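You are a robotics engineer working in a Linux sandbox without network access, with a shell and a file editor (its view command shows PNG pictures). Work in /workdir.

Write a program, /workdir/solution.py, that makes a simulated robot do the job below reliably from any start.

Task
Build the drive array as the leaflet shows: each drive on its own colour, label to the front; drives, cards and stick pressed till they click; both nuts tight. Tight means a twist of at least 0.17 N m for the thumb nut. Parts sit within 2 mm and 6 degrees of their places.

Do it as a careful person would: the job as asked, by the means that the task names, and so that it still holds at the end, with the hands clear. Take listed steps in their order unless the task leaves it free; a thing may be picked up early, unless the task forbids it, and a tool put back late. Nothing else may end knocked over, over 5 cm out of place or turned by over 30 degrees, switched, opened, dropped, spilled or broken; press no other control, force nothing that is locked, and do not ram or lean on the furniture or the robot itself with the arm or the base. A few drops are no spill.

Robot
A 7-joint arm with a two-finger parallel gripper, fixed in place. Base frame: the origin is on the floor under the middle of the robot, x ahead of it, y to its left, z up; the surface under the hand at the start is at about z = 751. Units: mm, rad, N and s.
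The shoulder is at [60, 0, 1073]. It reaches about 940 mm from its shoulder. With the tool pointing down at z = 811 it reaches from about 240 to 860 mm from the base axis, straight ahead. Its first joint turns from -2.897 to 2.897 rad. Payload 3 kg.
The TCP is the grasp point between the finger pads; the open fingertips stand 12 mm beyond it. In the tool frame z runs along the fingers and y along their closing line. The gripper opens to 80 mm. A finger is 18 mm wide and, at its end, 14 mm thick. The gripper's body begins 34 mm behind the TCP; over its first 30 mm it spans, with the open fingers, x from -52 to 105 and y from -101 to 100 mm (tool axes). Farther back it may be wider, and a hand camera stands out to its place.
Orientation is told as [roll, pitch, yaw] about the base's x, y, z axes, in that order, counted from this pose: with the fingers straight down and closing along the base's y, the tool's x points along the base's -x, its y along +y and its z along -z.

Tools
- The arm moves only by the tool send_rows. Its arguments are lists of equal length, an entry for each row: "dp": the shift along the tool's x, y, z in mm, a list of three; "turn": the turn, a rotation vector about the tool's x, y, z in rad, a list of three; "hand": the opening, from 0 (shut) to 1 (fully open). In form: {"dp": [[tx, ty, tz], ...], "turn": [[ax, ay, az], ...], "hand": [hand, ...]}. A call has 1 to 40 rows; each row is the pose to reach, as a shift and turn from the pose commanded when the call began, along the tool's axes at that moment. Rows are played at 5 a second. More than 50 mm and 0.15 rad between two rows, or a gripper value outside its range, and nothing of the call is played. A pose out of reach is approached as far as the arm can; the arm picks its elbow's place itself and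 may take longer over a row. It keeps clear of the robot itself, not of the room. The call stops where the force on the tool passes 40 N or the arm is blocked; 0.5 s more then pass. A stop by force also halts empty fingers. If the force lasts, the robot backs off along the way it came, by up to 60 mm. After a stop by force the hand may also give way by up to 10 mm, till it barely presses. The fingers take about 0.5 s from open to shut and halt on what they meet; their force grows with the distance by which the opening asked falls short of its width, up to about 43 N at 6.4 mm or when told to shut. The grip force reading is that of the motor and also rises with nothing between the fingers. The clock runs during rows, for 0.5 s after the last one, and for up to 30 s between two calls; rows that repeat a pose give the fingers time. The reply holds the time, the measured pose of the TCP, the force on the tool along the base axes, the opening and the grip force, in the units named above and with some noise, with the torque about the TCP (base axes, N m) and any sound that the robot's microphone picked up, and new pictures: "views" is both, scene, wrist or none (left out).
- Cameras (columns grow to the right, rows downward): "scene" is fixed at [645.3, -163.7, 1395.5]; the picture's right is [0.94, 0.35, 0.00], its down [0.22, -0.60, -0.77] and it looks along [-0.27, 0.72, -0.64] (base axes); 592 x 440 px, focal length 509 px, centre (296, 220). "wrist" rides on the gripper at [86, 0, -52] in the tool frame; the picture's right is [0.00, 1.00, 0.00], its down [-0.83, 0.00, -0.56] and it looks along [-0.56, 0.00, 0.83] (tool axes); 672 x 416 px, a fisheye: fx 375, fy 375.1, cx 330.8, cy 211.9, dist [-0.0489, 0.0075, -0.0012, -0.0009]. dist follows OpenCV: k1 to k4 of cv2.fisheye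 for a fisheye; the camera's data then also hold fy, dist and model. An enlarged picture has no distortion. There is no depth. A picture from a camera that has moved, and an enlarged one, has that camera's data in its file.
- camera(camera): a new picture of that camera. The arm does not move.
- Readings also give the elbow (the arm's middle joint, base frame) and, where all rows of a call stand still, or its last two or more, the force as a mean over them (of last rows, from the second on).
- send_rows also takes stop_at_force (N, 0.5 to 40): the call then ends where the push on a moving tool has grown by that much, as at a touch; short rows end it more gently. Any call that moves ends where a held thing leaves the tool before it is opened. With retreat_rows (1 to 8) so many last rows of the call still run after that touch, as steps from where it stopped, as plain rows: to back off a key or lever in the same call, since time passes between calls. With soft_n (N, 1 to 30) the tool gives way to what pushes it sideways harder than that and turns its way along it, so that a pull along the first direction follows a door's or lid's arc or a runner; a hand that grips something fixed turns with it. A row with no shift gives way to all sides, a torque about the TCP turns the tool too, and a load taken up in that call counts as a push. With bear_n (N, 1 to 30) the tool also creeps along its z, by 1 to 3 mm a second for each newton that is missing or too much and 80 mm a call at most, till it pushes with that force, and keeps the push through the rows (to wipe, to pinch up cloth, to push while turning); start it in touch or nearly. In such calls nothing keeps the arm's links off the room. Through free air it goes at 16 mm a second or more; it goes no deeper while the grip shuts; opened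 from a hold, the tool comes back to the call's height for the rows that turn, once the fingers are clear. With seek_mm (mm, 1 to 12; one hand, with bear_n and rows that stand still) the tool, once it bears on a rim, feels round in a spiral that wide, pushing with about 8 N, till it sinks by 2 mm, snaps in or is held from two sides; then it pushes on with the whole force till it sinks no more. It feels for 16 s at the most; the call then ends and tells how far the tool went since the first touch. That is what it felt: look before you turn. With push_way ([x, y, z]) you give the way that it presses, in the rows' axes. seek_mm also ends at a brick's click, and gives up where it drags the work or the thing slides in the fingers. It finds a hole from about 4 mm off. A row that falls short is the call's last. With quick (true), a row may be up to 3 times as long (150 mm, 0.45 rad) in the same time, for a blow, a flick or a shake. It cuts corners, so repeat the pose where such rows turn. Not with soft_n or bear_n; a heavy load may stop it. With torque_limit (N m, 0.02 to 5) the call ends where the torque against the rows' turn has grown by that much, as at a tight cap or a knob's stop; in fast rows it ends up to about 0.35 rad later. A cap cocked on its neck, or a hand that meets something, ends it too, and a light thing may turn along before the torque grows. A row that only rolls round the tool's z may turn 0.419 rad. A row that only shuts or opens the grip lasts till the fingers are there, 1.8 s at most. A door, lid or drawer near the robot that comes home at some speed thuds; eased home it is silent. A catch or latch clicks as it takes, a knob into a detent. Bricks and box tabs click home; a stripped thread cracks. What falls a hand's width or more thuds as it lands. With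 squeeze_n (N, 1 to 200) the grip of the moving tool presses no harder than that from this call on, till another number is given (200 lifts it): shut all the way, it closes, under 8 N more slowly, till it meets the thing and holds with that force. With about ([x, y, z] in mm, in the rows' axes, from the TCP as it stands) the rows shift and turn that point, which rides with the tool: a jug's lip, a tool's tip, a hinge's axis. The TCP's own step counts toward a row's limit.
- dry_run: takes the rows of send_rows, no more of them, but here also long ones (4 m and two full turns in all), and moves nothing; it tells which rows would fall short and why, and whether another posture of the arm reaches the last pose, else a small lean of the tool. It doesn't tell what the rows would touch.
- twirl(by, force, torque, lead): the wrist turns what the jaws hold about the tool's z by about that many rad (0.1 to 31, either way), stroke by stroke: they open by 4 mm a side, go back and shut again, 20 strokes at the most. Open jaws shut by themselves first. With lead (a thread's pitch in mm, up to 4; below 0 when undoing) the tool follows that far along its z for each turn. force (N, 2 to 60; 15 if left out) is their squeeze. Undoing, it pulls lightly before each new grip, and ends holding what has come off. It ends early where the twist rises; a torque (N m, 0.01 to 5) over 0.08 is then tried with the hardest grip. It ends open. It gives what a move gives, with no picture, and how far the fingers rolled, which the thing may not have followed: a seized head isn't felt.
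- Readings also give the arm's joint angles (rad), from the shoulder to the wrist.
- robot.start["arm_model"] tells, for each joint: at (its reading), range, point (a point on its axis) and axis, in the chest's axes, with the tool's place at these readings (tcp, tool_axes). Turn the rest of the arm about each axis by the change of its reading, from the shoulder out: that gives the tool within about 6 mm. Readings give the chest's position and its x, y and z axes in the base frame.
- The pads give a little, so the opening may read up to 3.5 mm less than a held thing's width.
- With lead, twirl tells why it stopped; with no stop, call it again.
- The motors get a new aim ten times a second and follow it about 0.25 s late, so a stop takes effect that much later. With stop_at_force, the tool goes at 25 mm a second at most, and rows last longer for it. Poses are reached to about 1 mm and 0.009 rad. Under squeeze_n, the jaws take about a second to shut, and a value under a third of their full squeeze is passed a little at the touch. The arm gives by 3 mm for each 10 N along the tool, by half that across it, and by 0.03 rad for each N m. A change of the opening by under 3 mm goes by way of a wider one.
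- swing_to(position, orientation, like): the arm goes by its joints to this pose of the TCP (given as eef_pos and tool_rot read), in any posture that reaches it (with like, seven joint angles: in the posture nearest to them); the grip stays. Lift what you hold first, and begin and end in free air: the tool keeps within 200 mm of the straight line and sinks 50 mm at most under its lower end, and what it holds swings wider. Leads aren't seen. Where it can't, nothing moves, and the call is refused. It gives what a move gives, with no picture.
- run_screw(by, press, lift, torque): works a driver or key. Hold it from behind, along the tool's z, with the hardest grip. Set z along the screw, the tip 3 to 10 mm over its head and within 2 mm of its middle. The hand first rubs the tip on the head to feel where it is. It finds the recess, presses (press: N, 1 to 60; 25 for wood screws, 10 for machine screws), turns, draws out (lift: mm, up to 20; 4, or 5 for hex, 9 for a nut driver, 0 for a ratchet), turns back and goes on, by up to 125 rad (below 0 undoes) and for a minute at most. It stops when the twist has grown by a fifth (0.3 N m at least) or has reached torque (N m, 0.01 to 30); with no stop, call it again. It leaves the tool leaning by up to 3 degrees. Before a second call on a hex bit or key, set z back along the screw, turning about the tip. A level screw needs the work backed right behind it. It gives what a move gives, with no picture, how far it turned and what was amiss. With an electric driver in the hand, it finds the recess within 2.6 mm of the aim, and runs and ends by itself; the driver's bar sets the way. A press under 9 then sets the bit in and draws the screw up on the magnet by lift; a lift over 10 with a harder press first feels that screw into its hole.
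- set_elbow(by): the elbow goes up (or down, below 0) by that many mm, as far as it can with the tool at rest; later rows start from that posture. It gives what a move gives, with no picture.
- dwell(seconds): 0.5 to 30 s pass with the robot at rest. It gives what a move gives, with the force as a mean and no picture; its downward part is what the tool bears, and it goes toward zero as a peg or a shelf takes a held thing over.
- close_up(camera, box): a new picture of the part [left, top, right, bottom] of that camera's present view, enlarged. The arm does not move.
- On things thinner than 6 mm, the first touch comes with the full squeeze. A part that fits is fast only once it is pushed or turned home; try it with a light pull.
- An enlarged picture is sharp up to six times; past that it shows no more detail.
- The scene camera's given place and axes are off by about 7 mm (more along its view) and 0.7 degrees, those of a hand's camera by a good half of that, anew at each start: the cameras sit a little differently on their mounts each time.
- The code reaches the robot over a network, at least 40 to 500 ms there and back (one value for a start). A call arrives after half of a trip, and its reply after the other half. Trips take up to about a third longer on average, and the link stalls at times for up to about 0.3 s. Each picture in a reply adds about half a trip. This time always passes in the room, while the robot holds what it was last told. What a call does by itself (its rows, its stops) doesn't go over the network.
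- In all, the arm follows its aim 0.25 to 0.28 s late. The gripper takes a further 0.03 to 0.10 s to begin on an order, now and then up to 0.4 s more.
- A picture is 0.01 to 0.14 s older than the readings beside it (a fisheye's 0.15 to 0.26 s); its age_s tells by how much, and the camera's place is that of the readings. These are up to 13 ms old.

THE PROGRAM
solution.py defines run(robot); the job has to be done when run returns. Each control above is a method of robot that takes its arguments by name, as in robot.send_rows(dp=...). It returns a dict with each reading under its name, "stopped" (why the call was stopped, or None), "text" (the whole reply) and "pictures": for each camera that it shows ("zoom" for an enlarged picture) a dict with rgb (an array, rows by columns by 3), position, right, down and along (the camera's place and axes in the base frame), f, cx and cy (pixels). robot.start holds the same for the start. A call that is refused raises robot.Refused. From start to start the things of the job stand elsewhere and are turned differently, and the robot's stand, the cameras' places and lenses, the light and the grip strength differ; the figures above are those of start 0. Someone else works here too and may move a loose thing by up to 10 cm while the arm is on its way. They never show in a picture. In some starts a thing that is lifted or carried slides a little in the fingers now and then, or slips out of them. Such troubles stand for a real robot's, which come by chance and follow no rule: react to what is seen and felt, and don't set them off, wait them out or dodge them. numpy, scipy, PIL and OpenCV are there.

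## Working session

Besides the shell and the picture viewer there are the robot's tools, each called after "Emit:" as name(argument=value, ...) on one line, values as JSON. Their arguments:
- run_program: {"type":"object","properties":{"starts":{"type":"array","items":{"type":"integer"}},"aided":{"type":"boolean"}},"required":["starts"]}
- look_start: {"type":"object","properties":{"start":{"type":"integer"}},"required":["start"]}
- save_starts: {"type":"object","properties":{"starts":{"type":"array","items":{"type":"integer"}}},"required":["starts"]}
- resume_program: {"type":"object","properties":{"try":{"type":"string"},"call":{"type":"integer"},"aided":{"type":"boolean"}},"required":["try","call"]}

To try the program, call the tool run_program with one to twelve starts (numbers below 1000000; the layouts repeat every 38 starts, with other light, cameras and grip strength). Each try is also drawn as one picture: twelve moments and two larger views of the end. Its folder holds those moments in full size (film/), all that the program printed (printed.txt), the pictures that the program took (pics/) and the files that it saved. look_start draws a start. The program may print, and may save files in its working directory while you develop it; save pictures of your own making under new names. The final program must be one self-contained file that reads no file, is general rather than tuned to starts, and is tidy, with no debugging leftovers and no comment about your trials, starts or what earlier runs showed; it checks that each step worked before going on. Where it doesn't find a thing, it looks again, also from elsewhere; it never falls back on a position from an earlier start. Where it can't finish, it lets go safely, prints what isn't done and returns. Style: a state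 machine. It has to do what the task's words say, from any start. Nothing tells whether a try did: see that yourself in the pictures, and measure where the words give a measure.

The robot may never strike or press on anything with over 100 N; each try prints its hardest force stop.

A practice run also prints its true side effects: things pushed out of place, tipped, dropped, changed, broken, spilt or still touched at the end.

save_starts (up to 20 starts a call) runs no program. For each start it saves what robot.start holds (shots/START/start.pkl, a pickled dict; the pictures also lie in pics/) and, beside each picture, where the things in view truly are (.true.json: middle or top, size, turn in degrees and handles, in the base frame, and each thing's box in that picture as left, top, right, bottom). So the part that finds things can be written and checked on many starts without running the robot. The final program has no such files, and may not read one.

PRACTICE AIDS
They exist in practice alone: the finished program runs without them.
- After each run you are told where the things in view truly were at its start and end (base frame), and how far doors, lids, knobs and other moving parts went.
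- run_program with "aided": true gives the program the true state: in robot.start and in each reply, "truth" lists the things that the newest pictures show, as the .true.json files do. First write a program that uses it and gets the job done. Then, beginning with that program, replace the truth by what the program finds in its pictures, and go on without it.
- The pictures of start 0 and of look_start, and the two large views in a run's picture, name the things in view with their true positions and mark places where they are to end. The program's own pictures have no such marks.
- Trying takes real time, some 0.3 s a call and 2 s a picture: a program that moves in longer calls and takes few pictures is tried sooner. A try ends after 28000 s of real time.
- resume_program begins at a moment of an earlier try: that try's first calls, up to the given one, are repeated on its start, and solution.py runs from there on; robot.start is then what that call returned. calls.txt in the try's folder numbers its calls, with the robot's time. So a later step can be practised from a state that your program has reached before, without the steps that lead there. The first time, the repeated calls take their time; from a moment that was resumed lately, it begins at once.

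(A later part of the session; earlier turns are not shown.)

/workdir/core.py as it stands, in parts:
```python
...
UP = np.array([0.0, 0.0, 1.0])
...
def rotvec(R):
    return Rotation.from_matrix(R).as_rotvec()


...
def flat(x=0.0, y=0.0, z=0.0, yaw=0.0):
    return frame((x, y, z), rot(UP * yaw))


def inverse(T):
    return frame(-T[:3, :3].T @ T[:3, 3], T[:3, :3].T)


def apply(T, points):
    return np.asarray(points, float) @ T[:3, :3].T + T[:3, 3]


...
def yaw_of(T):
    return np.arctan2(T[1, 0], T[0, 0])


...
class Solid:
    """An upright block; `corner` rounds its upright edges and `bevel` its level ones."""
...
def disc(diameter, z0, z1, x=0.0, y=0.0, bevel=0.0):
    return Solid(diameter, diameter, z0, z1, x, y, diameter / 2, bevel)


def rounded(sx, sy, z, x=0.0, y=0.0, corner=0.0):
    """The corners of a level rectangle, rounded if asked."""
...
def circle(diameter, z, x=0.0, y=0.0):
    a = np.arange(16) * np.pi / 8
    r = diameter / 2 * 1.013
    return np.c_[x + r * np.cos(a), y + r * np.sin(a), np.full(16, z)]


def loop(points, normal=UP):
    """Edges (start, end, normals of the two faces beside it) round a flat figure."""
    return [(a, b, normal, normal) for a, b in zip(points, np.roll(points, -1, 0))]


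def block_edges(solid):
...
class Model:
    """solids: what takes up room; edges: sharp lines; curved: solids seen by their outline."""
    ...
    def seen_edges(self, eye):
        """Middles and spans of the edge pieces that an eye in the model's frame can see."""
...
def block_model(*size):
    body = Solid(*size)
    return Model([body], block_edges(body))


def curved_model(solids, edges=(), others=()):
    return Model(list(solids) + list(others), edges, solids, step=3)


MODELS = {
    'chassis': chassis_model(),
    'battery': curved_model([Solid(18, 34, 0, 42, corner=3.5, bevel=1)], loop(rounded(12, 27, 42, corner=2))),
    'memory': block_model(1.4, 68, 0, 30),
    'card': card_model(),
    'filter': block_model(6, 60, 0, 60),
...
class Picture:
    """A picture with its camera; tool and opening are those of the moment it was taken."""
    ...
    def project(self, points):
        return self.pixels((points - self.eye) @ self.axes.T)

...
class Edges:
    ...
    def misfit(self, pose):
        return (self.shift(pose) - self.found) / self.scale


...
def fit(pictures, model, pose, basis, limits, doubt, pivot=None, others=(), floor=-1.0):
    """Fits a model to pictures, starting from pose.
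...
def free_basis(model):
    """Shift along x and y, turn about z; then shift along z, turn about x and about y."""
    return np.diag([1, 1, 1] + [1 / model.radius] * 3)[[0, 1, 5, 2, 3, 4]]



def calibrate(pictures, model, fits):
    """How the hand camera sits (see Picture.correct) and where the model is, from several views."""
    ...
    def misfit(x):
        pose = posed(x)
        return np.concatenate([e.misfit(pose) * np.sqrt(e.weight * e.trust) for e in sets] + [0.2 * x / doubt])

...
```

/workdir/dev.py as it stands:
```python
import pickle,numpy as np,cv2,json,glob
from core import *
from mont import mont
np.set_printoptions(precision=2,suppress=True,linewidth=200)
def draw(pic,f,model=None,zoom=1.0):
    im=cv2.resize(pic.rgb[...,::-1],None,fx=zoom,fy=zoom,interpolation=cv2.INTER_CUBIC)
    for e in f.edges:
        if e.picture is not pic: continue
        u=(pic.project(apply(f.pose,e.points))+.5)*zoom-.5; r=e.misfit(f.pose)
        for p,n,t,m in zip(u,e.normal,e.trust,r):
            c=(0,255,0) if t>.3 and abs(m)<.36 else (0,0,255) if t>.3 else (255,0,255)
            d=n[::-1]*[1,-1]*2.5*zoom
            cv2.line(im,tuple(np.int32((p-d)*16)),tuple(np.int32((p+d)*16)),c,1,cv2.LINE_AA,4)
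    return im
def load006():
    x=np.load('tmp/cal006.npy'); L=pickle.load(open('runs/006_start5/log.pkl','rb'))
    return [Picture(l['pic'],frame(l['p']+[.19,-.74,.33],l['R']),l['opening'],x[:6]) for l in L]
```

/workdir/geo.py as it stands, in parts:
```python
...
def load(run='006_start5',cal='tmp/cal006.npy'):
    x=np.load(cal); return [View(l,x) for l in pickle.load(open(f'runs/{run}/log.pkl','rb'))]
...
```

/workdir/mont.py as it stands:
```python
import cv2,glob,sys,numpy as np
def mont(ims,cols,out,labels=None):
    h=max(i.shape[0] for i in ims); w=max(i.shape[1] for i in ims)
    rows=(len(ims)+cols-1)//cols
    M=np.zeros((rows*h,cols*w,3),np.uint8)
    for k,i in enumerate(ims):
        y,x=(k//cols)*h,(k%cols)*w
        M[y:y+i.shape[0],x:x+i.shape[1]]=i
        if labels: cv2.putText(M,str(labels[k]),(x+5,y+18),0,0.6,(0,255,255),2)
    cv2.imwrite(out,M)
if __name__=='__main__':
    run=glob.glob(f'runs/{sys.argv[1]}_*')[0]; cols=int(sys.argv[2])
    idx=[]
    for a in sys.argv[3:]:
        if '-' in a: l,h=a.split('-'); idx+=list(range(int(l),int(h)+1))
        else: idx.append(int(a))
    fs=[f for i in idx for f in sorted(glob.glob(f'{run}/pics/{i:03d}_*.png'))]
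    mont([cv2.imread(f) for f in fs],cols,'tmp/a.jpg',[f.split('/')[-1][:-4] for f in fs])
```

Emit:
run_program(starts=[0,2,14])

```text
start 0: the program ran to its end; ended at 55 s after 33 calls; force stops 0; side effects: none; picture: runs/010_start0/film.png
truly, at the start (base frame, mm): array chassis middle [462.0, 450.0, 826.0], turned 50.0 degrees; guide comb middle [57.0, 611.0, 782.0], turned -148.0 degrees; long sleeve middle [323.0, 765.0, 780.0], turned -59.0 degrees; guide comb middle [412.0, 690.0, 782.0], turned 44.0 degrees; long sleeve middle [253.0, 652.0, 780.0], turned 103.0 degrees; top plate middle [201.0, 512.0, 762.0], turned -53.0 degrees; black fan middle [405.0, 227.0, 782.0], turned -41.0 degrees; white dust filter middle [679.0, 310.0, 788.0], turned -45.0 degrees; purple cache battery middle [502.0, 266.0, 773.0], turned 16.0 degrees; red array drive middle [353.0, 607.0, 813.0], turned -61.0 degrees; yellow array drive middle [301.0, 578.0, 813.0], turned -61.0 degrees; green array drive middle [380.0, 621.0, 813.0], turned -61.0 degrees; blue array drive middle [327.0, 593.0, 813.0], turned -61.0 degrees; thumb nut middle [480.0, 194.0, 762.0], turned -153.0 degrees; thumb nut middle [305.0, 375.0, 762.0], turned 141.0 degrees; red controller card middle [597.0, 357.0, 790.0], turned -45.0 degrees
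truly, at the end (base frame, mm): array chassis middle [462.0, 450.0, 826.0], turned 50.0 degrees; guide comb middle [57.0, 611.0, 782.0], turned -148.0 degrees; long sleeve middle [323.0, 765.0, 780.0], turned -59.0 degrees; guide comb middle [412.0, 690.0, 782.0], turned 44.0 degrees; long sleeve middle [253.0, 652.0, 780.0], turned 103.0 degrees; top plate middle [201.0, 512.0, 762.0], turned -53.0 degrees; black fan middle [405.0, 227.0, 782.0], turned -41.0 degrees; white dust filter middle [679.0, 310.0, 788.0], turned -45.0 degrees; purple cache battery middle [502.0, 266.0, 773.0], turned 16.0 degrees; red array drive middle [353.0, 607.0, 813.0], turned -61.0 degrees; yellow array drive middle [301.0, 578.0, 813.0], turned -61.0 degrees; green array drive middle [380.0, 621.0, 813.0], turned -61.0 degrees; blue array drive middle [327.0, 593.0, 813.0], turned -61.0 degrees; thumb nut middle [480.0, 194.0, 762.0], turned -153.0 degrees; thumb nut middle [305.0, 375.0, 762.0], turned 141.0 degrees; red controller card middle [597.0, 357.0, 790.0], turned -45.0 degrees
go True None t 2  err [1.49 1.87 0.44] 0.15 q [0.95 0.27 2.07 0.   0.81 1.48] swivel -0.073
  fit 0.85 [456.52 451.7  753.12] 50.916905224618034
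go True None t 6  err [-0.45 -0.05  1.1 ] 0.16 q [0.68 0.67 1.39 0.36 1.57 0.59] swivel 0.016
  fit 0.99 [457.69 449.1  758.88] 50.53541953018495
go True None t 11  err [ 0.36 -0.23 -0.26] 0.21 q [ 0.83  0.14  2.25 -0.    0.75 -0.22] swivel 0.093
  fit 0.95 [458.85 443.69 755.41] 50.51624556619654
go True None t 14  err [0.35 0.55 0.36] 0.3 q [ 1.03  0.23  2.16 -0.88  0.78 -1.2 ] swivel 0.187
  elbow 0.187 0.7973120028067394
  fit 0.78 [464.36 449.69 755.92] 50.615118433909124
go True None t 17  err [-0.92 -0.2  -0.46] 0.21 q [ 0.76  0.39  1.87  0.    0.87 -2.12] swivel 0.255
  elbow 0.255 1.0907297347181595
  fit 0.99 [468.3  449.94 755.56] 50.54386557746081
go True None t 20  err [-2.51 -1.8   0.33] 0.4 q [ 0.82  0.28  1.99 -0.19  0.26 -2.91] swivel -0.01
  fit 0.84 [463.35 453.15 757.58] 50.452909131393
CAL [-7.09  1.2   3.56 -2.83  0.85  5.15] [461.28 450.08 751.97] [-0.09  0.11 50.23] 0.13481888355356764 bias [-0.39 -0.03 -0.11]
go True None t 24  err [-0.57 -0.55 -0.24] 0.21 q [ 0.53  0.72  1.05 -0.16  1.95 -0.27] swivel -0.159
  elbow -0.159 0.9353212633596977
go True None t 27  err [ 0.01 -0.61  0.37] 0.36 q [ 0.72  0.29  1.73 -0.04  1.72 -0.06] swivel -0.122
go True None t 29  err [-0.64 -0.58 -1.37] 0.17 q [0.79 0.36 1.61 0.   1.47 0.01] swivel -0.073
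go True None t 31  err [-0.22  0.43 -1.07] 0.15 q [1.03 0.37 1.71 0.14 1.64 0.21] swivel 0.01
go True None t 34  err [-0.13  0.59  0.22] 0.3 q [ 1.18  0.16  2.12 -0.66  0.37 -2.18] swivel 0.3
  elbow 0.3 0.6163260965641569
go True None t 36  err [-1.03 -0.93 -0.34] 0.21 q [ 1.54 -0.03  2.35 -0.78  0.39 -1.98] swivel 0.494
  elbow 0.492 1.224139450459064
go True None t 38  err [ 1.05 -0.34  1.49] 0.18 q [ 1.35  0.37  1.85 -0.39  0.39 -2.23] swivel 0.342
  elbow 0.342 1.8834255988415796
done 40.42034101486206

start 2: the program ran to its end; ended at 69 s after 38 calls; force stops 0; side effects: none; picture: runs/010_start2/film.png
truly, at the start (base frame, mm): array chassis middle [672.0, 93.0, 826.0], turned -91.0 degrees; guide comb middle [681.0, 488.0, 782.0], turned 154.0 degrees; long sleeve middle [752.0, 435.0, 780.0], turned 122.0 degrees; guide comb middle [500.0, 371.0, 782.0], turned -50.0 degrees; long sleeve middle [681.0, 585.0, 779.0], turned -128.0 degrees; top plate middle [481.0, 242.0, 762.0], turned 110.0 degrees; black fan middle [537.0, -29.0, 782.0], turned 45.0 degrees; white dust filter middle [696.0, -168.0, 788.0], turned -84.0 degrees; purple cache battery middle [524.0, 84.0, 773.0], turned -148.0 degrees; red array drive middle [663.0, 320.0, 813.0], turned -71.0 degrees; yellow array drive middle [606.0, 300.0, 813.0], turned -71.0 degrees; green array drive middle [691.0, 330.0, 813.0], turned -71.0 degrees; blue array drive middle [635.0, 310.0, 813.0], turned -71.0 degrees; thumb nut middle [465.0, -3.0, 762.0], turned 45.0 degrees; thumb nut middle [781.0, 113.0, 762.0], turned -11.0 degrees; red controller card middle [661.0, -81.0, 790.0], turned -84.0 degrees
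truly, at the end (base frame, mm): array chassis middle [672.0, 93.0, 826.0], turned -91.0 degrees; guide comb middle [681.0, 488.0, 782.0], turned 154.0 degrees; long sleeve middle [752.0, 435.0, 780.0], turned 122.0 degrees; guide comb middle [500.0, 371.0, 782.0], turned -50.0 degrees; long sleeve middle [681.0, 585.0, 779.0], turned -128.0 degrees; top plate middle [481.0, 242.0, 762.0], turned 110.0 degrees; black fan middle [537.0, -29.0, 782.0], turned 45.0 degrees; white dust filter middle [696.0, -168.0, 788.0], turned -84.0 degrees; purple cache battery middle [524.0, 84.0, 773.0], turned -148.0 degrees; red array drive middle [663.0, 320.0, 813.0], turned -71.0 degrees; yellow array drive middle [606.0, 300.0, 813.0], turned -71.0 degrees; green array drive middle [691.0, 330.0, 813.0], turned -71.0 degrees; blue array drive middle [635.0, 310.0, 813.0], turned -71.0 degrees; thumb nut middle [465.0, -3.0, 762.0], turned 45.0 degrees; thumb nut middle [781.0, 113.0, 762.0], turned -11.0 degrees; red controller card middle [661.0, -81.0, 790.0], turned -84.0 degrees
go True None t 2  err [ 0.34  1.07 -1.26] 0.21 q [0.26 0.34 1.95 0.   0.85 1.57] swivel 0.131
  fit 0.59 [671.86  96.81 751.52] -90.27168164529515
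go True None t 7  err [-0.01  0.35  0.52] 0.3 q [-0.02  0.7   1.34  0.4   1.56  0.66] swivel 0.264
  elbow 0.264 0.71415229986351
  fit 0.98 [671.74  95.07 745.73] -90.78473535895817
go True None t 12  err [-0.19  0.86 -0.58] 0.23 q [ 0.11  0.2   2.17 -0.    0.78 -0.41] swivel 0.375
  elbow 0.375 1.0399566971464458
  fit 0.64 [670.24  93.09 750.26] -89.81405390822506
go True None t 16  err [-1.73  0.12  1.2 ] 0.23 q [ 0.34  0.3   2.04 -0.82  0.86 -1.18] swivel 0.405
  elbow 0.405 2.1922355325363068
  fit 0.98 [670.69  91.17 745.65] -90.77486572595934
go True None t 19  err [ 1.04  0.54 -0.65] 0.32 q [ 0.06  0.43  1.82  0.    0.9  -2.03] swivel 0.562
  elbow 0.361 1.311037560655603
  fit 0.75 [670.12  93.99 749.05] -90.28534683127938
go True None t 22  err [-2.79  0.32 -0.67] 0.28 q [ 0.07  0.31  1.97 -0.41  0.24 -2.64] swivel 0.147
  fit 0.97 [672.82  91.89 745.36] -90.79944483384567
CAL [ 2.48 -1.35 -6.57  2.2   1.28 -2.44] [671.55  93.11 752.11] [  0.    -0.07 -90.56] 0.16354905871066325 bias [-0.18  0.43 -0.01]
go True None t 26  err [-0.74  0.07 -1.34] 0.23 q [-0.37  0.09  2.14 -0.14  0.3  -3.06] swivel 0.356
  elbow 0.356 1.573404814635116
go True None t 30  err [-1.02 -0.22  1.38] 0.22 q [0.02 0.31 1.8  0.01 1.63 0.02] swivel 0.159
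  elbow 0.159 1.8955236494050312
go True None t 33  err [ 1.19  0.29 -1.18] 0.44 q [0.1  0.37 1.61 0.03 1.47 0.09] swivel 0.183
  elbow 0.183 1.6189701100718685
go True None t 36  err [-0.86 -0.99  2.57] 0.48 q [0.33 0.42 1.64 0.19 1.65 0.29] swivel 0.33
  elbow 0.33 2.8034847261239304
go True None t 40  err [-0.07  2.52 -2.6 ] 0.15 q [ 0.49  0.23  2.02 -0.68  0.44 -2.1 ] swivel 0.559
  elbow 0.559 3.6238501675488455
go True None t 43  err [-0.03 -1.17  0.98] 0.12 q [ 0.84  0.08  2.2  -0.77  0.46 -1.93] swivel 0.716
  elbow 0.716 1.7446589196904174
go True None t 45  err [-1.19  1.47 -2.08] 0.5 q [ 0.63  0.46  1.7  -0.38  0.46 -2.19] swivel 0.623
  elbow 0.489 2.4976548885377934
done 47.092511892318726

start 14: the program ran to its end; ended at 63 s after 36 calls; force stops 0; side effects: none; picture: runs/010_start14/film.png
truly, at the start (base frame, mm): array chassis middle [600.0, 155.0, 826.0], turned -90.0 degrees; guide comb middle [676.0, 500.0, 782.0], turned -76.0 degrees; long sleeve middle [515.0, 388.0, 780.0], turned 40.0 degrees; guide comb middle [457.0, 459.0, 782.0], turned -137.0 degrees; long sleeve middle [653.0, 635.0, 779.0], turned -67.0 degrees; top plate middle [447.0, 296.0, 762.0], turned -16.0 degrees; black fan middle [475.0, 90.0, 782.0], turned -153.0 degrees; white dust filter middle [655.0, -121.0, 788.0], turned -90.0 degrees; purple cache battery middle [737.0, 14.0, 773.0], turned -109.0 degrees; red array drive middle [642.0, 400.0, 813.0], turned -80.0 degrees; yellow array drive middle [583.0, 390.0, 813.0], turned -80.0 degrees; green array drive middle [671.0, 405.0, 813.0], turned -80.0 degrees; blue array drive middle [612.0, 395.0, 813.0], turned -80.0 degrees; thumb nut middle [719.0, 66.0, 762.0], turned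 -4.0 degrees; thumb nut middle [486.0, -33.0, 762.0], turned -143.0 degrees; red controller card middle [630.0, -30.0, 790.0], turned -90.0 degrees
truly, at the end (base frame, mm): array chassis middle [600.0, 155.0, 826.0], turned -90.0 degrees; guide comb middle [676.0, 500.0, 782.0], turned -76.0 degrees; long sleeve middle [515.0, 388.0, 780.0], turned 40.0 degrees; guide comb middle [457.0, 459.0, 782.0], turned -137.0 degrees; long sleeve middle [653.0, 635.0, 779.0], turned -67.0 degrees; top plate middle [447.0, 296.0, 762.0], turned -16.0 degrees; black fan middle [475.0, 90.0, 782.0], turned -153.0 degrees; white dust filter middle [655.0, -121.0, 788.0], turned -90.0 degrees; purple cache battery middle [737.0, 14.0, 773.0], turned -109.0 degrees; red array drive middle [642.0, 400.0, 813.0], turned -80.0 degrees; yellow array drive middle [583.0, 390.0, 813.0], turned -80.0 degrees; green array drive middle [671.0, 405.0, 813.0], turned -80.0 degrees; blue array drive middle [612.0, 395.0, 813.0], turned -80.0 degrees; thumb nut middle [719.0, 66.0, 762.0], turned -4.0 degrees; thumb nut middle [486.0, -33.0, 762.0], turned -143.0 degrees; red controller card middle [630.0, -30.0, 790.0], turned -90.0 degrees
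go True None t 2  err [-0.17 -1.99 -0.56] 0.1 q [ 0.39  0.17  2.21 -0.    0.76  1.43] swivel -0.293
  elbow -0.293 2.039242660194413
  fit 0.99 [601.12 155.11 749.54] -89.62738765591159
go True None t 8  err [0.08 1.28 0.2 ] 0.17 q [0.11 0.56 1.57 0.34 1.52 0.53] swivel -0.257
  elbow -0.257 1.3083398442223586
  fit 0.99 [599.45 156.97 750.2 ] -89.98766238321049
go True None t 11  err [-0.77 -0.4   0.49] 0.26 q [ 0.25  0.05  2.38  0.    0.72 -0.28] swivel -0.204
  elbow -0.204 1.021793581010503
  fit 0.98 [598.77 157.24 749.7 ] -89.69419412834344
go True None t 15  err [-0.56 -0.98 -0.03] 0.01 q [ 0.46  0.12  2.31 -0.93  0.73 -1.18] swivel -0.093
  fit 0.98 [597.78 153.18 750.1 ] -90.00284110986912
go True None t 18  err [ 0.14 -0.37  0.24] 0.16 q [ 0.18  0.3   2.02  0.    0.82 -2.17] swivel -0.014
  fit 0.84 [597.64 154.3  751.59] -89.66434197992484
go True None t 20  err [-0.64 -0.37  1.33] 0.22 q [ 0.26  0.18  2.14 -0.1   0.23 -3.03] swivel -0.595
  elbow -0.593 1.5176736862968148
  fit 0.97 [599.86 153.29 749.89] -89.97189475140354
CAL [ 0.87  0.45 -2.15  7.3  -0.01  4.11] [598.87 155.04 752.07] [ -0.03   0.06 -89.91] 0.1370491668768687 bias [-0.72 -0.21  0.08]
go True None t 25  err [-0.54 -0.21 -0.05] 0.16 q [-0.12  0.42  1.53 -0.07  1.78 -0.11] swivel -0.447
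  elbow -0.447 0.5965281175574966
go True None t 28  err [-0.6   0.76 -0.17] 0.39 q [0.12 0.14 1.94 0.07 1.66 0.11] swivel -0.339
  elbow -0.339 0.8463481030222868
go True None t 31  err [ 0.12 -1.38 -0.12] 0.43 q [0.15 0.86 0.91 0.09 1.96 0.16] swivel -0.302
  elbow -0.302 1.2857073427315973
go True None t 34  err [-1.94 -2.28  0.4 ] 0.47 q [0.44 0.31 1.71 0.24 1.67 0.4 ] swivel -0.222
  elbow -0.222 2.9592941165558004
go True None t 37  err [-0.57  0.15 -0.07] 0.49 q [ 0.62  0.2   2.04 -0.73  0.51 -1.94] swivel -0.016
go True None t 40  err [-0.02  0.86  0.13] 0.66 q [ 0.98  0.12  2.13 -0.78  0.56 -1.81] swivel 0.164
  elbow 0.164 0.7759824232881317
go True None t 42  err [-0.19  0.63  1.57] 0.34 q [ 0.72  0.45  1.71 -0.41  0.49 -2.07] swivel 0.091
done 43.99646711349487
```

```bash
cd /workdir && cat >> dev.py <<'E'
def revive(d):
    p=Picture.__new__(Picture); p.__dict__.update(d); return p
def load_survey(folder):
    L=pickle.load(open(folder+'/log.pkl','rb'))
    for k in ('cal','survey'): L[k]=[revive(d) for d in L[k]]
    return L
def truth_of(start):
    T={}
    for cam in ('scene','wrist'):
        for t in json.load(open(f'shots/{start%38}/pics/000_{cam}.true.json'))['things']: T[t['name'],tuple(t['centre'])]=t
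    return list(T.values())
E
python3 - <<'E'
from dev import *
L=load_survey('runs/010_start2')
mont([p.rgb[...,::-1] for p in L['survey'][:6]],3,'tmp/a.jpg')
for s in (0,2,14):
    L=load_survey(f'runs/010_start{s}'); m=MODELS['chassis']; C=L['chassis']
    for it in range(2):
        F=[fit([p],m,C,free_basis(m),[3,3,3],[2,2,2,2,1,1],pivot=UP*20) for p in L['cal']]
        print(s,[(round(float(f.quality),2),*np.round(apply(f.pose,UP*20)-apply(C,UP*20),2).tolist()) for f in F])
        x,C,r=calibrate(L['cal'],m,F); print('   ',x,C[:3,3],np.degrees(rotvec(C[:3,:3])),r)
E
```

```text
0 [(0.99, -0.11, -0.09, -0.02), (0.99, -0.03, -0.0, -0.04), (0.95, 0.02, 0.11, -0.27), (0.98, 0.08, 0.06, 0.19), (0.99, 0.11, 0.43, -0.09), (0.99, -0.22, -0.63, -0.35)]
    [-7.09  1.19  3.58 -2.82  0.83  5.07] [461.29 450.08 751.97] [-0.09  0.11 50.24] 0.13536433298333722
0 [(0.99, -0.11, -0.09, -0.02), (0.99, -0.03, -0.0, -0.05), (0.95, 0.02, 0.11, -0.27), (0.98, 0.08, 0.06, 0.18), (0.99, 0.11, 0.43, -0.09), (0.99, -0.22, -0.63, -0.36)]
    [-7.1   1.19  3.57 -2.83  0.85  5.1 ] [461.29 450.08 751.98] [-0.09  0.11 50.24] 0.13606509341733064
2 [(0.98, -0.12, -0.0, 0.07), (0.98, 0.04, 0.01, 0.43), (0.99, -0.08, -0.17, 0.11), (0.98, -0.17, -0.04, 0.35), (0.98, -0.19, 0.55, -0.75), (0.98, 0.04, 0.02, 0.08)]
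    [ 2.5  -1.35 -6.56  2.19  1.21 -2.45] [671.55  93.11 752.1 ] [  0.    -0.06 -90.56] 0.16277731557420613
2 [(0.98, -0.12, -0.0, 0.07), (0.98, 0.04, 0.01, 0.44), (0.99, -0.08, -0.18, 0.11), (0.98, -0.17, -0.04, 0.35), (0.98, -0.19, 0.55, -0.75), (0.98, 0.04, 0.02, 0.08)]
    [ 2.5  -1.35 -6.56  2.19  1.21 -2.44] [671.55  93.11 752.1 ] [  0.    -0.06 -90.56] 0.16182082165534695
14 [(0.99, 0.14, -0.14, -0.41), (0.99, 0.03, -0.04, 0.34), (0.98, 0.09, 0.05, -0.22), (0.98, -0.03, -0.09, 0.29), (0.99, -0.01, -0.01, 0.05), (0.97, -0.0, 0.02, 0.11)]
    [ 0.87  0.45 -2.15  7.3  -0.02  4.11] [598.87 155.04 752.07] [ -0.03   0.06 -89.91] 0.13655552956480035
14 [(0.99, 0.14, -0.14, -0.41), (0.99, 0.03, -0.04, 0.34), (0.98, 0.09, 0.05, -0.22), (0.98, -0.03, -0.09, 0.29), (0.99, -0.01, -0.01, 0.05), (0.97, 0.0, 0.02, 0.11)]
    [ 0.87  0.45 -2.15  7.3  -0.02  4.11] [598.87 155.04 752.07] [ -0.03   0.06 -89.91] 0.13646201769974667
```

View /workdir/tmp/a.jpg

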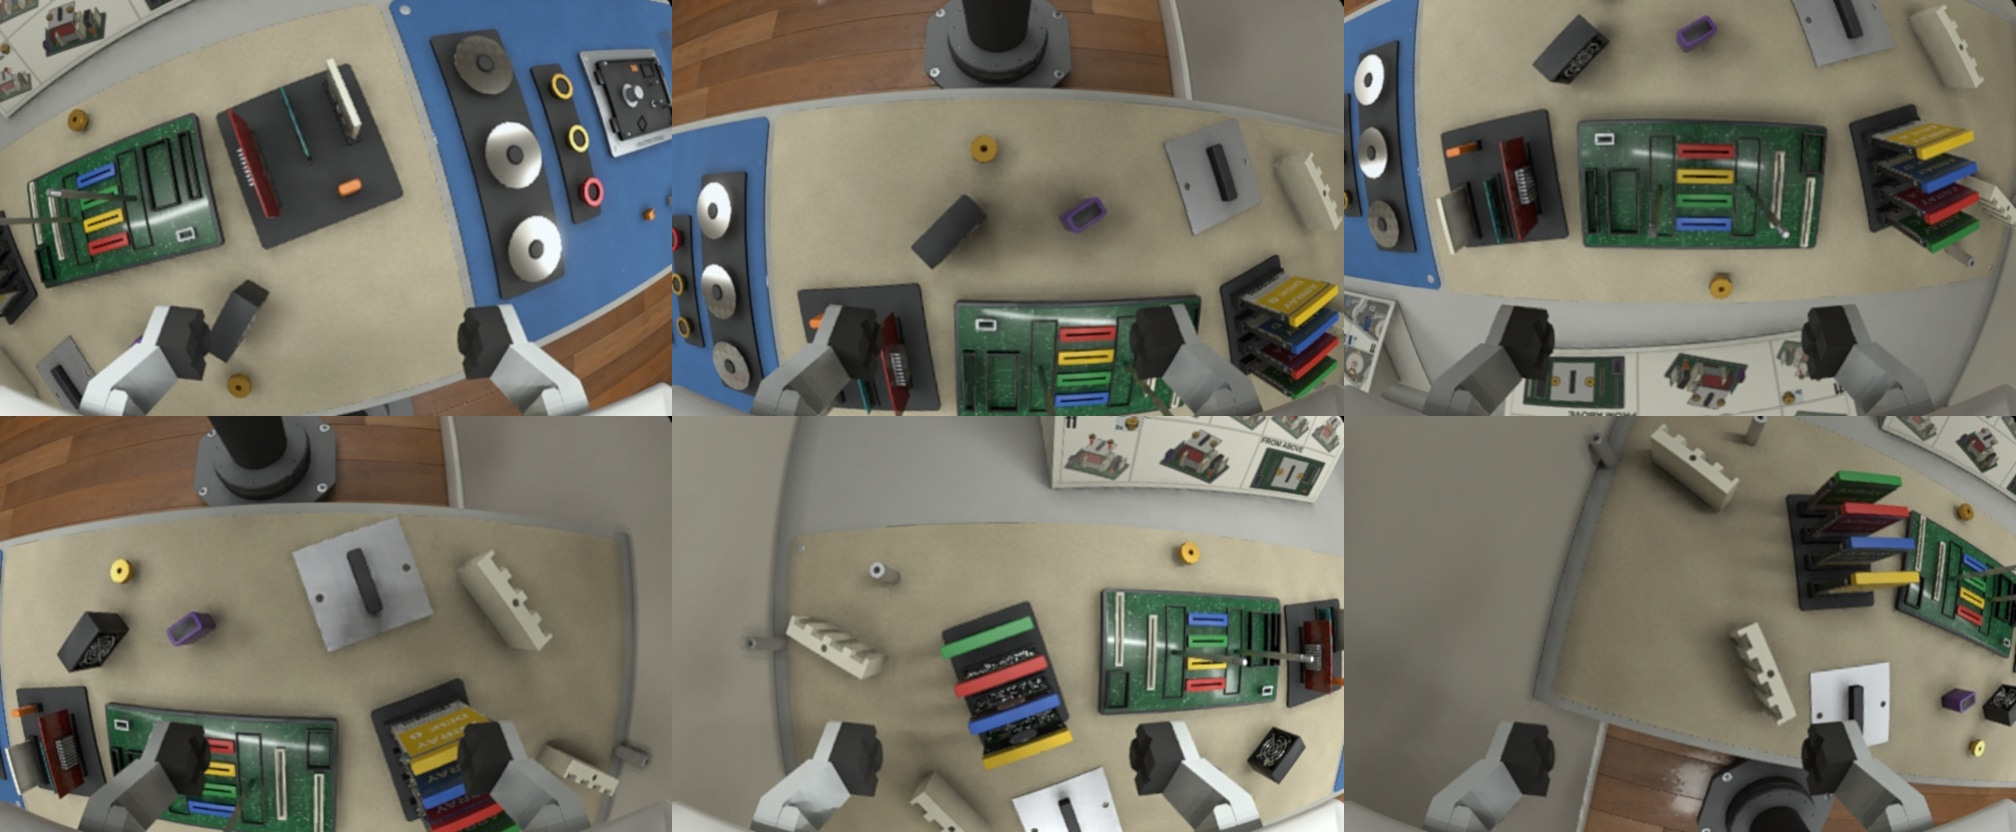

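```bash
cd /workdir && cat > t8.py <<'E'
from dev import *
import sys
P=load006()
def tile(kind,i,T,focus=None,half=None,size=500):
    m=MODELS[kind]; p=P[i]
    u=p.project(apply(T,m.corners)); c=(u.min(0)+u.max(0))/2; h=np.ptp(u,axis=0).max()/2+12
    if focus is not None: c=p.project(apply(T,focus)); h=half*p.f[0]/np.linalg.norm(apply(T,focus)-p.eye)
    z=size/(2*h); A=np.array([[z,0,size/2-z*c[0]],[0,z,size/2-z*c[1]]])
    im=cv2.warpAffine(np.uint8(255*(p.rgb[...,::-1]/255.)**.75),A,(size,size),flags=cv2.INTER_CUBIC)
    pts,sp=m.seen_edges(apply(inverse(T),p.eye))
    for q in p.project(apply(T,pts))@A[:,:2].T+A[:,2]: cv2.circle(im,tuple(np.int32(q*16)),16,(255,255,0),-1,cv2.LINE_AA,4)
    return im
pose=lambda k: pickle.load(open(f'tmp/pose_{k}.pkl','rb'))
if __name__=='__main__':
    ims=[tile('drive',34,pose('drive'),(25,0,103),22),tile('drive',37,pose('drive'),(-25,0,103),22),tile('drive',35,pose('drive'),(0,30,60),90),tile('battery',50,pose('battery')),
    tile('battery',52,pose('battery')),tile('nut',54,pose('nut')),tile('nut',56,pose('nut')),tile('stick',31,pose('stick'))]
    mont(ims,4,'tmp/a.jpg')
E
python3 t8.py
```

```text
(no output)
```

View /workdir/tmp/a.jpg

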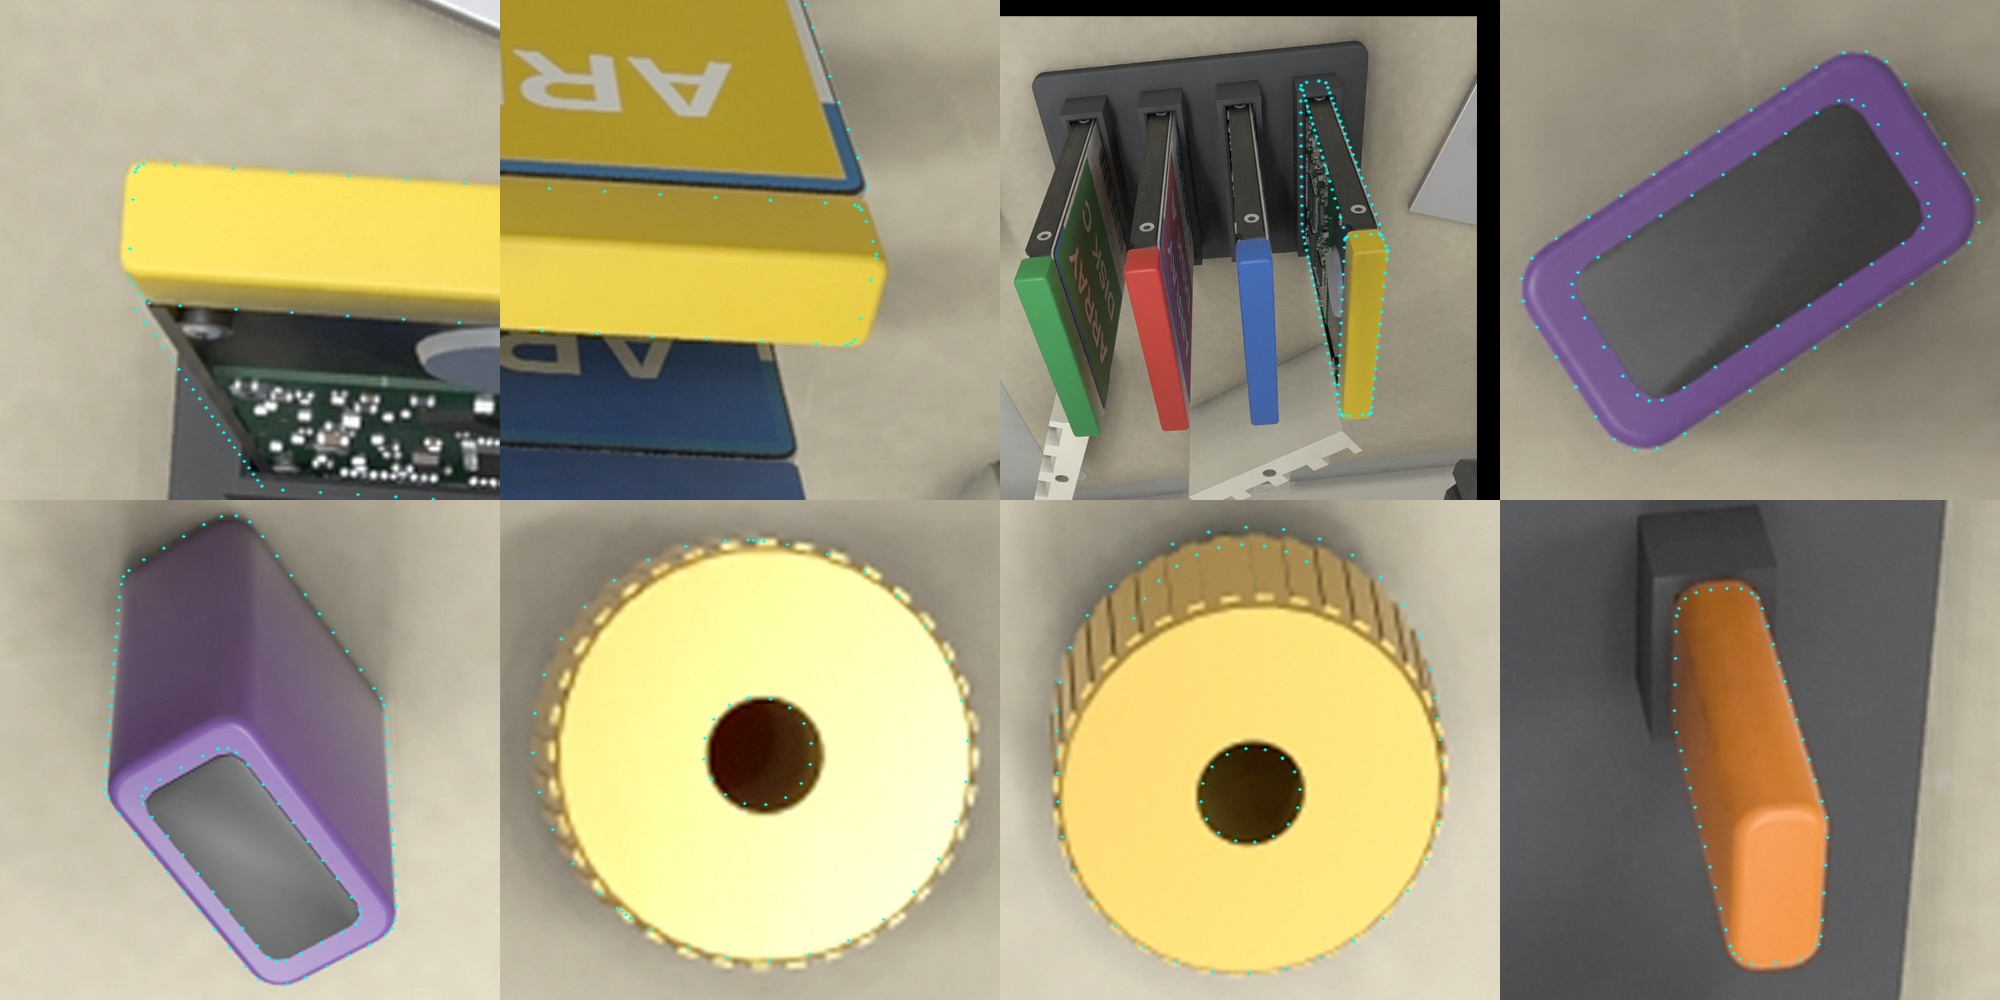

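```bash
cd /workdir && cat > t9.py <<'E'
from t8 import *
def score(m,pics,T,floor,free):
    B=free_basis(m)[free]
    f=fit(pics,m,T,B,[],[1]*len(B),pivot=np.zeros(3),floor=floor)
    return sum((e.weight*e.trust*np.exp(-(e.misfit(f.pose)/0.25)**2)).sum() for e in f.edges)/sum(e.weight.sum() for e in f.edges),f.pose
def tune(name,make,p,idx,T,floor=1,free=[0,1,2]):
    pics=[P[i] for i in idx]; p=dict(p)
    T=fit(pics,make(**p),T,free_basis(make(**p))[free],[3,3,2] if len(free)>2 else [3,3],[1]*len(free),pivot=np.zeros(3),floor=floor).pose
    best,T=score(make(**p),pics,T,floor,free); s0=best
    for step in (1,.5,.5,.25,.25,.12):
        for k in p:
            for d in (step,-step):
                q=dict(p); q[k]=round(p[k]+d,2)
                if q[k]<=0 and p[k]>0: continue
                s,T2=score(make(**q),pics,T,floor,free)
                if s>best+1e-3: best,p,T=s,q,T2; break
    print(name,round(s0,2),round(best,2),p,T[:3,3],np.degrees(rotvec(T[:3,:3])),flush=True); pickle.dump(T,open(f'tmp/pose_{name}.pkl','wb'))
def lvl(k,z): T=pose(k); return flat(*T[:2,3],z,yaw_of(T))
def drive(bw,bt,cw,ct,z0,z1,c,b):
    body, cap = Solid(bw, bt, 0, z0), Solid(cw, ct, z0, z1, corner=c, bevel=b)
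    return Model([body, cap], [e for e in block_edges(body) if min(e[0][2], e[1][2]) < 90], [cap])
if __name__=='__main__':
  Z=752.2
  tune('drive',drive,dict(bw=69.8,bt=9.4,cw=69,ct=10,z0=100,z1=110,c=1.2,b=.8),[34,35,36,37],lvl('drive',Z+6),16,[0,1,2,4,5])
  tune('battery',lambda sx,sy,h,c,b,px,py,pz,pc:curved_model([Solid(sx,sy,0,h,corner=c,bevel=b)],loop(rounded(px,py,pz,corner=pc))),dict(sx=18,sy=34,h=42,c=3.5,b=1,px=11.5,py=26.5,pz=42,pc=2),[50,51,52,53],lvl('battery',Z))
  tune('nut',lambda d,z0,h,hole,d2:curved_model([disc(d,z0,h)],loop(circle(hole,h))+loop(circle(d2,h)),[disc(15,0,z0)]),dict(d=24.3,z0=10,h=20,hole=6.4,d2=23),[54,55,56,57],lvl('nut',Z),1,[0,1])
  tune('stick',lambda sx,sy,h,c,b:curved_model([Solid(sx,sy,12,h,corner=c,bevel=b)]),dict(sx=17,sy=8,h=48,c=2.5,b=1.5),[30,31,32,33],lvl('stick',Z+6),16,[0,1,2,4,5])
  tune('sleeve',lambda d,h,hole,d2:curved_model([disc(d,0,h)],loop(circle(d2,h))+loop(circle(hole,h))),dict(d=15,h=57,hole=7.2,d2=15),[58,59,60,61],lvl('sleeve',Z),1,[0,1])
  tune('fan',lambda sx,sy,h:block_model(sx,sy,0,h),dict(sx=25,sy=60,h=60),[46,47,48,49],lvl('fan',Z))
  tune('filter',lambda sx,sy,h:block_model(sx,sy,0,h),dict(sx=6,sy=60,h=60),[30,31,32,33],lvl('filter',Z+6),16,[0,1,2,4,5])
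  tune('memory',lambda sx,sy,h:block_model(sx,sy,0,h),dict(sx=1.4,sy=68,h=30),[30,31,32,33],lvl('memory',Z+6),10,[0,1,2,4,5])
  tune('card',lambda sx,sy,h:block_model(sx,sy,8,h),dict(sx=1.6,sy=92,h=64),[30,31,32,33],lvl('card',Z+6),16,[0,1,2,4,5])
E
python3 t9.py; python3 - <<'E'
from t8 import *
T=pose('comb'); m=MODELS['comb']; T=flat(507,390,752.2,np.radians(118))@flat(-2.3)
f=fit([P[i] for i in (38,39,40,41)],m,T,free_basis(m),[5,5,3],[2,2,2,1,1,1],floor=1); print(f.quality,f.pose[:3,3],np.degrees(rotvec(f.pose[:3,:3])))
pickle.dump(f.pose,open('tmp/pose_comb.pkl','wb'))
ims=[tile('comb',38,f.pose),tile('comb',41,f.pose),tile('plate',43,pose('plate')),tile('fan',47,pose('fan')),tile('card',32,pose('card')),tile('card',31,pose('card')),tile('memory',31,pose('memory')),tile('filter',31,pose('filter'))]
mont(ims,4,'tmp/a.jpg')
E
```

```text
drive 0.49 0.67 {'bw': 68.8, 'bt': 8.53, 'cw': 69.75, 'ct': 9.5, 'z0': 100, 'z1': 110, 'c': 1.95, 'b': 0.8} [469.05 239.31 758.2 ] [ -0.24   0.23 -94.05]
battery 0.58 0.8 {'sx': 17.75, 'sy': 33.37, 'h': 42.12, 'c': 3.62, 'b': 1, 'px': 11.5, 'py': 26.5, 'pz': 41, 'pc': 2} [304.15 -23.96 752.2 ] [  -0.     -0.   -148.36]
nut 0.67 0.81 {'d': 24.05, 'z0': 9.75, 'h': 20.25, 'hole': 6.53, 'd2': 24} [ 425.93 -164.92  752.2 ] [ 0.   0.  -0.8]
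stick 0.67 0.92 {'sx': 18, 'sy': 8.12, 'h': 48.38, 'c': 2.75, 'b': 2.5} [ 521.78 -237.58  758.2 ] [ -0.07   0.11 -93.82]
sleeve 0.66 0.74 {'d': 15, 'h': 57.25, 'hole': 6.95, 'd2': 14.38} [403.16 105.01 752.2 ] [0.   0.   1.64]
fan 0.63 0.74 {'sx': 24.75, 'sy': 59.63, 'h': 60.25} [363.45  60.95 752.2 ] [  0.     0.   -80.41]
filter 0.76 0.87 {'sx': 6, 'sy': 59.62, 'h': 59.88} [ 591.04 -264.43  758.2 ] [ -0.27  -0.16 -93.78]
memory 0.82 0.83 {'sx': 1.4, 'sy': 68.75, 'h': 30} [ 593.24 -220.74  758.2 ] [ -0.77  -0.78 -93.7 ]
card 0.67 0.9 {'sx': 1.6, 'sy': 91.5, 'h': 64.25} [ 571.9  -176.95  758.23] [ -1.94  -1.76 -93.73]
0.9472983216798313 [508.12 387.1  752.4 ] [  0.36  -0.13 118.14]
```

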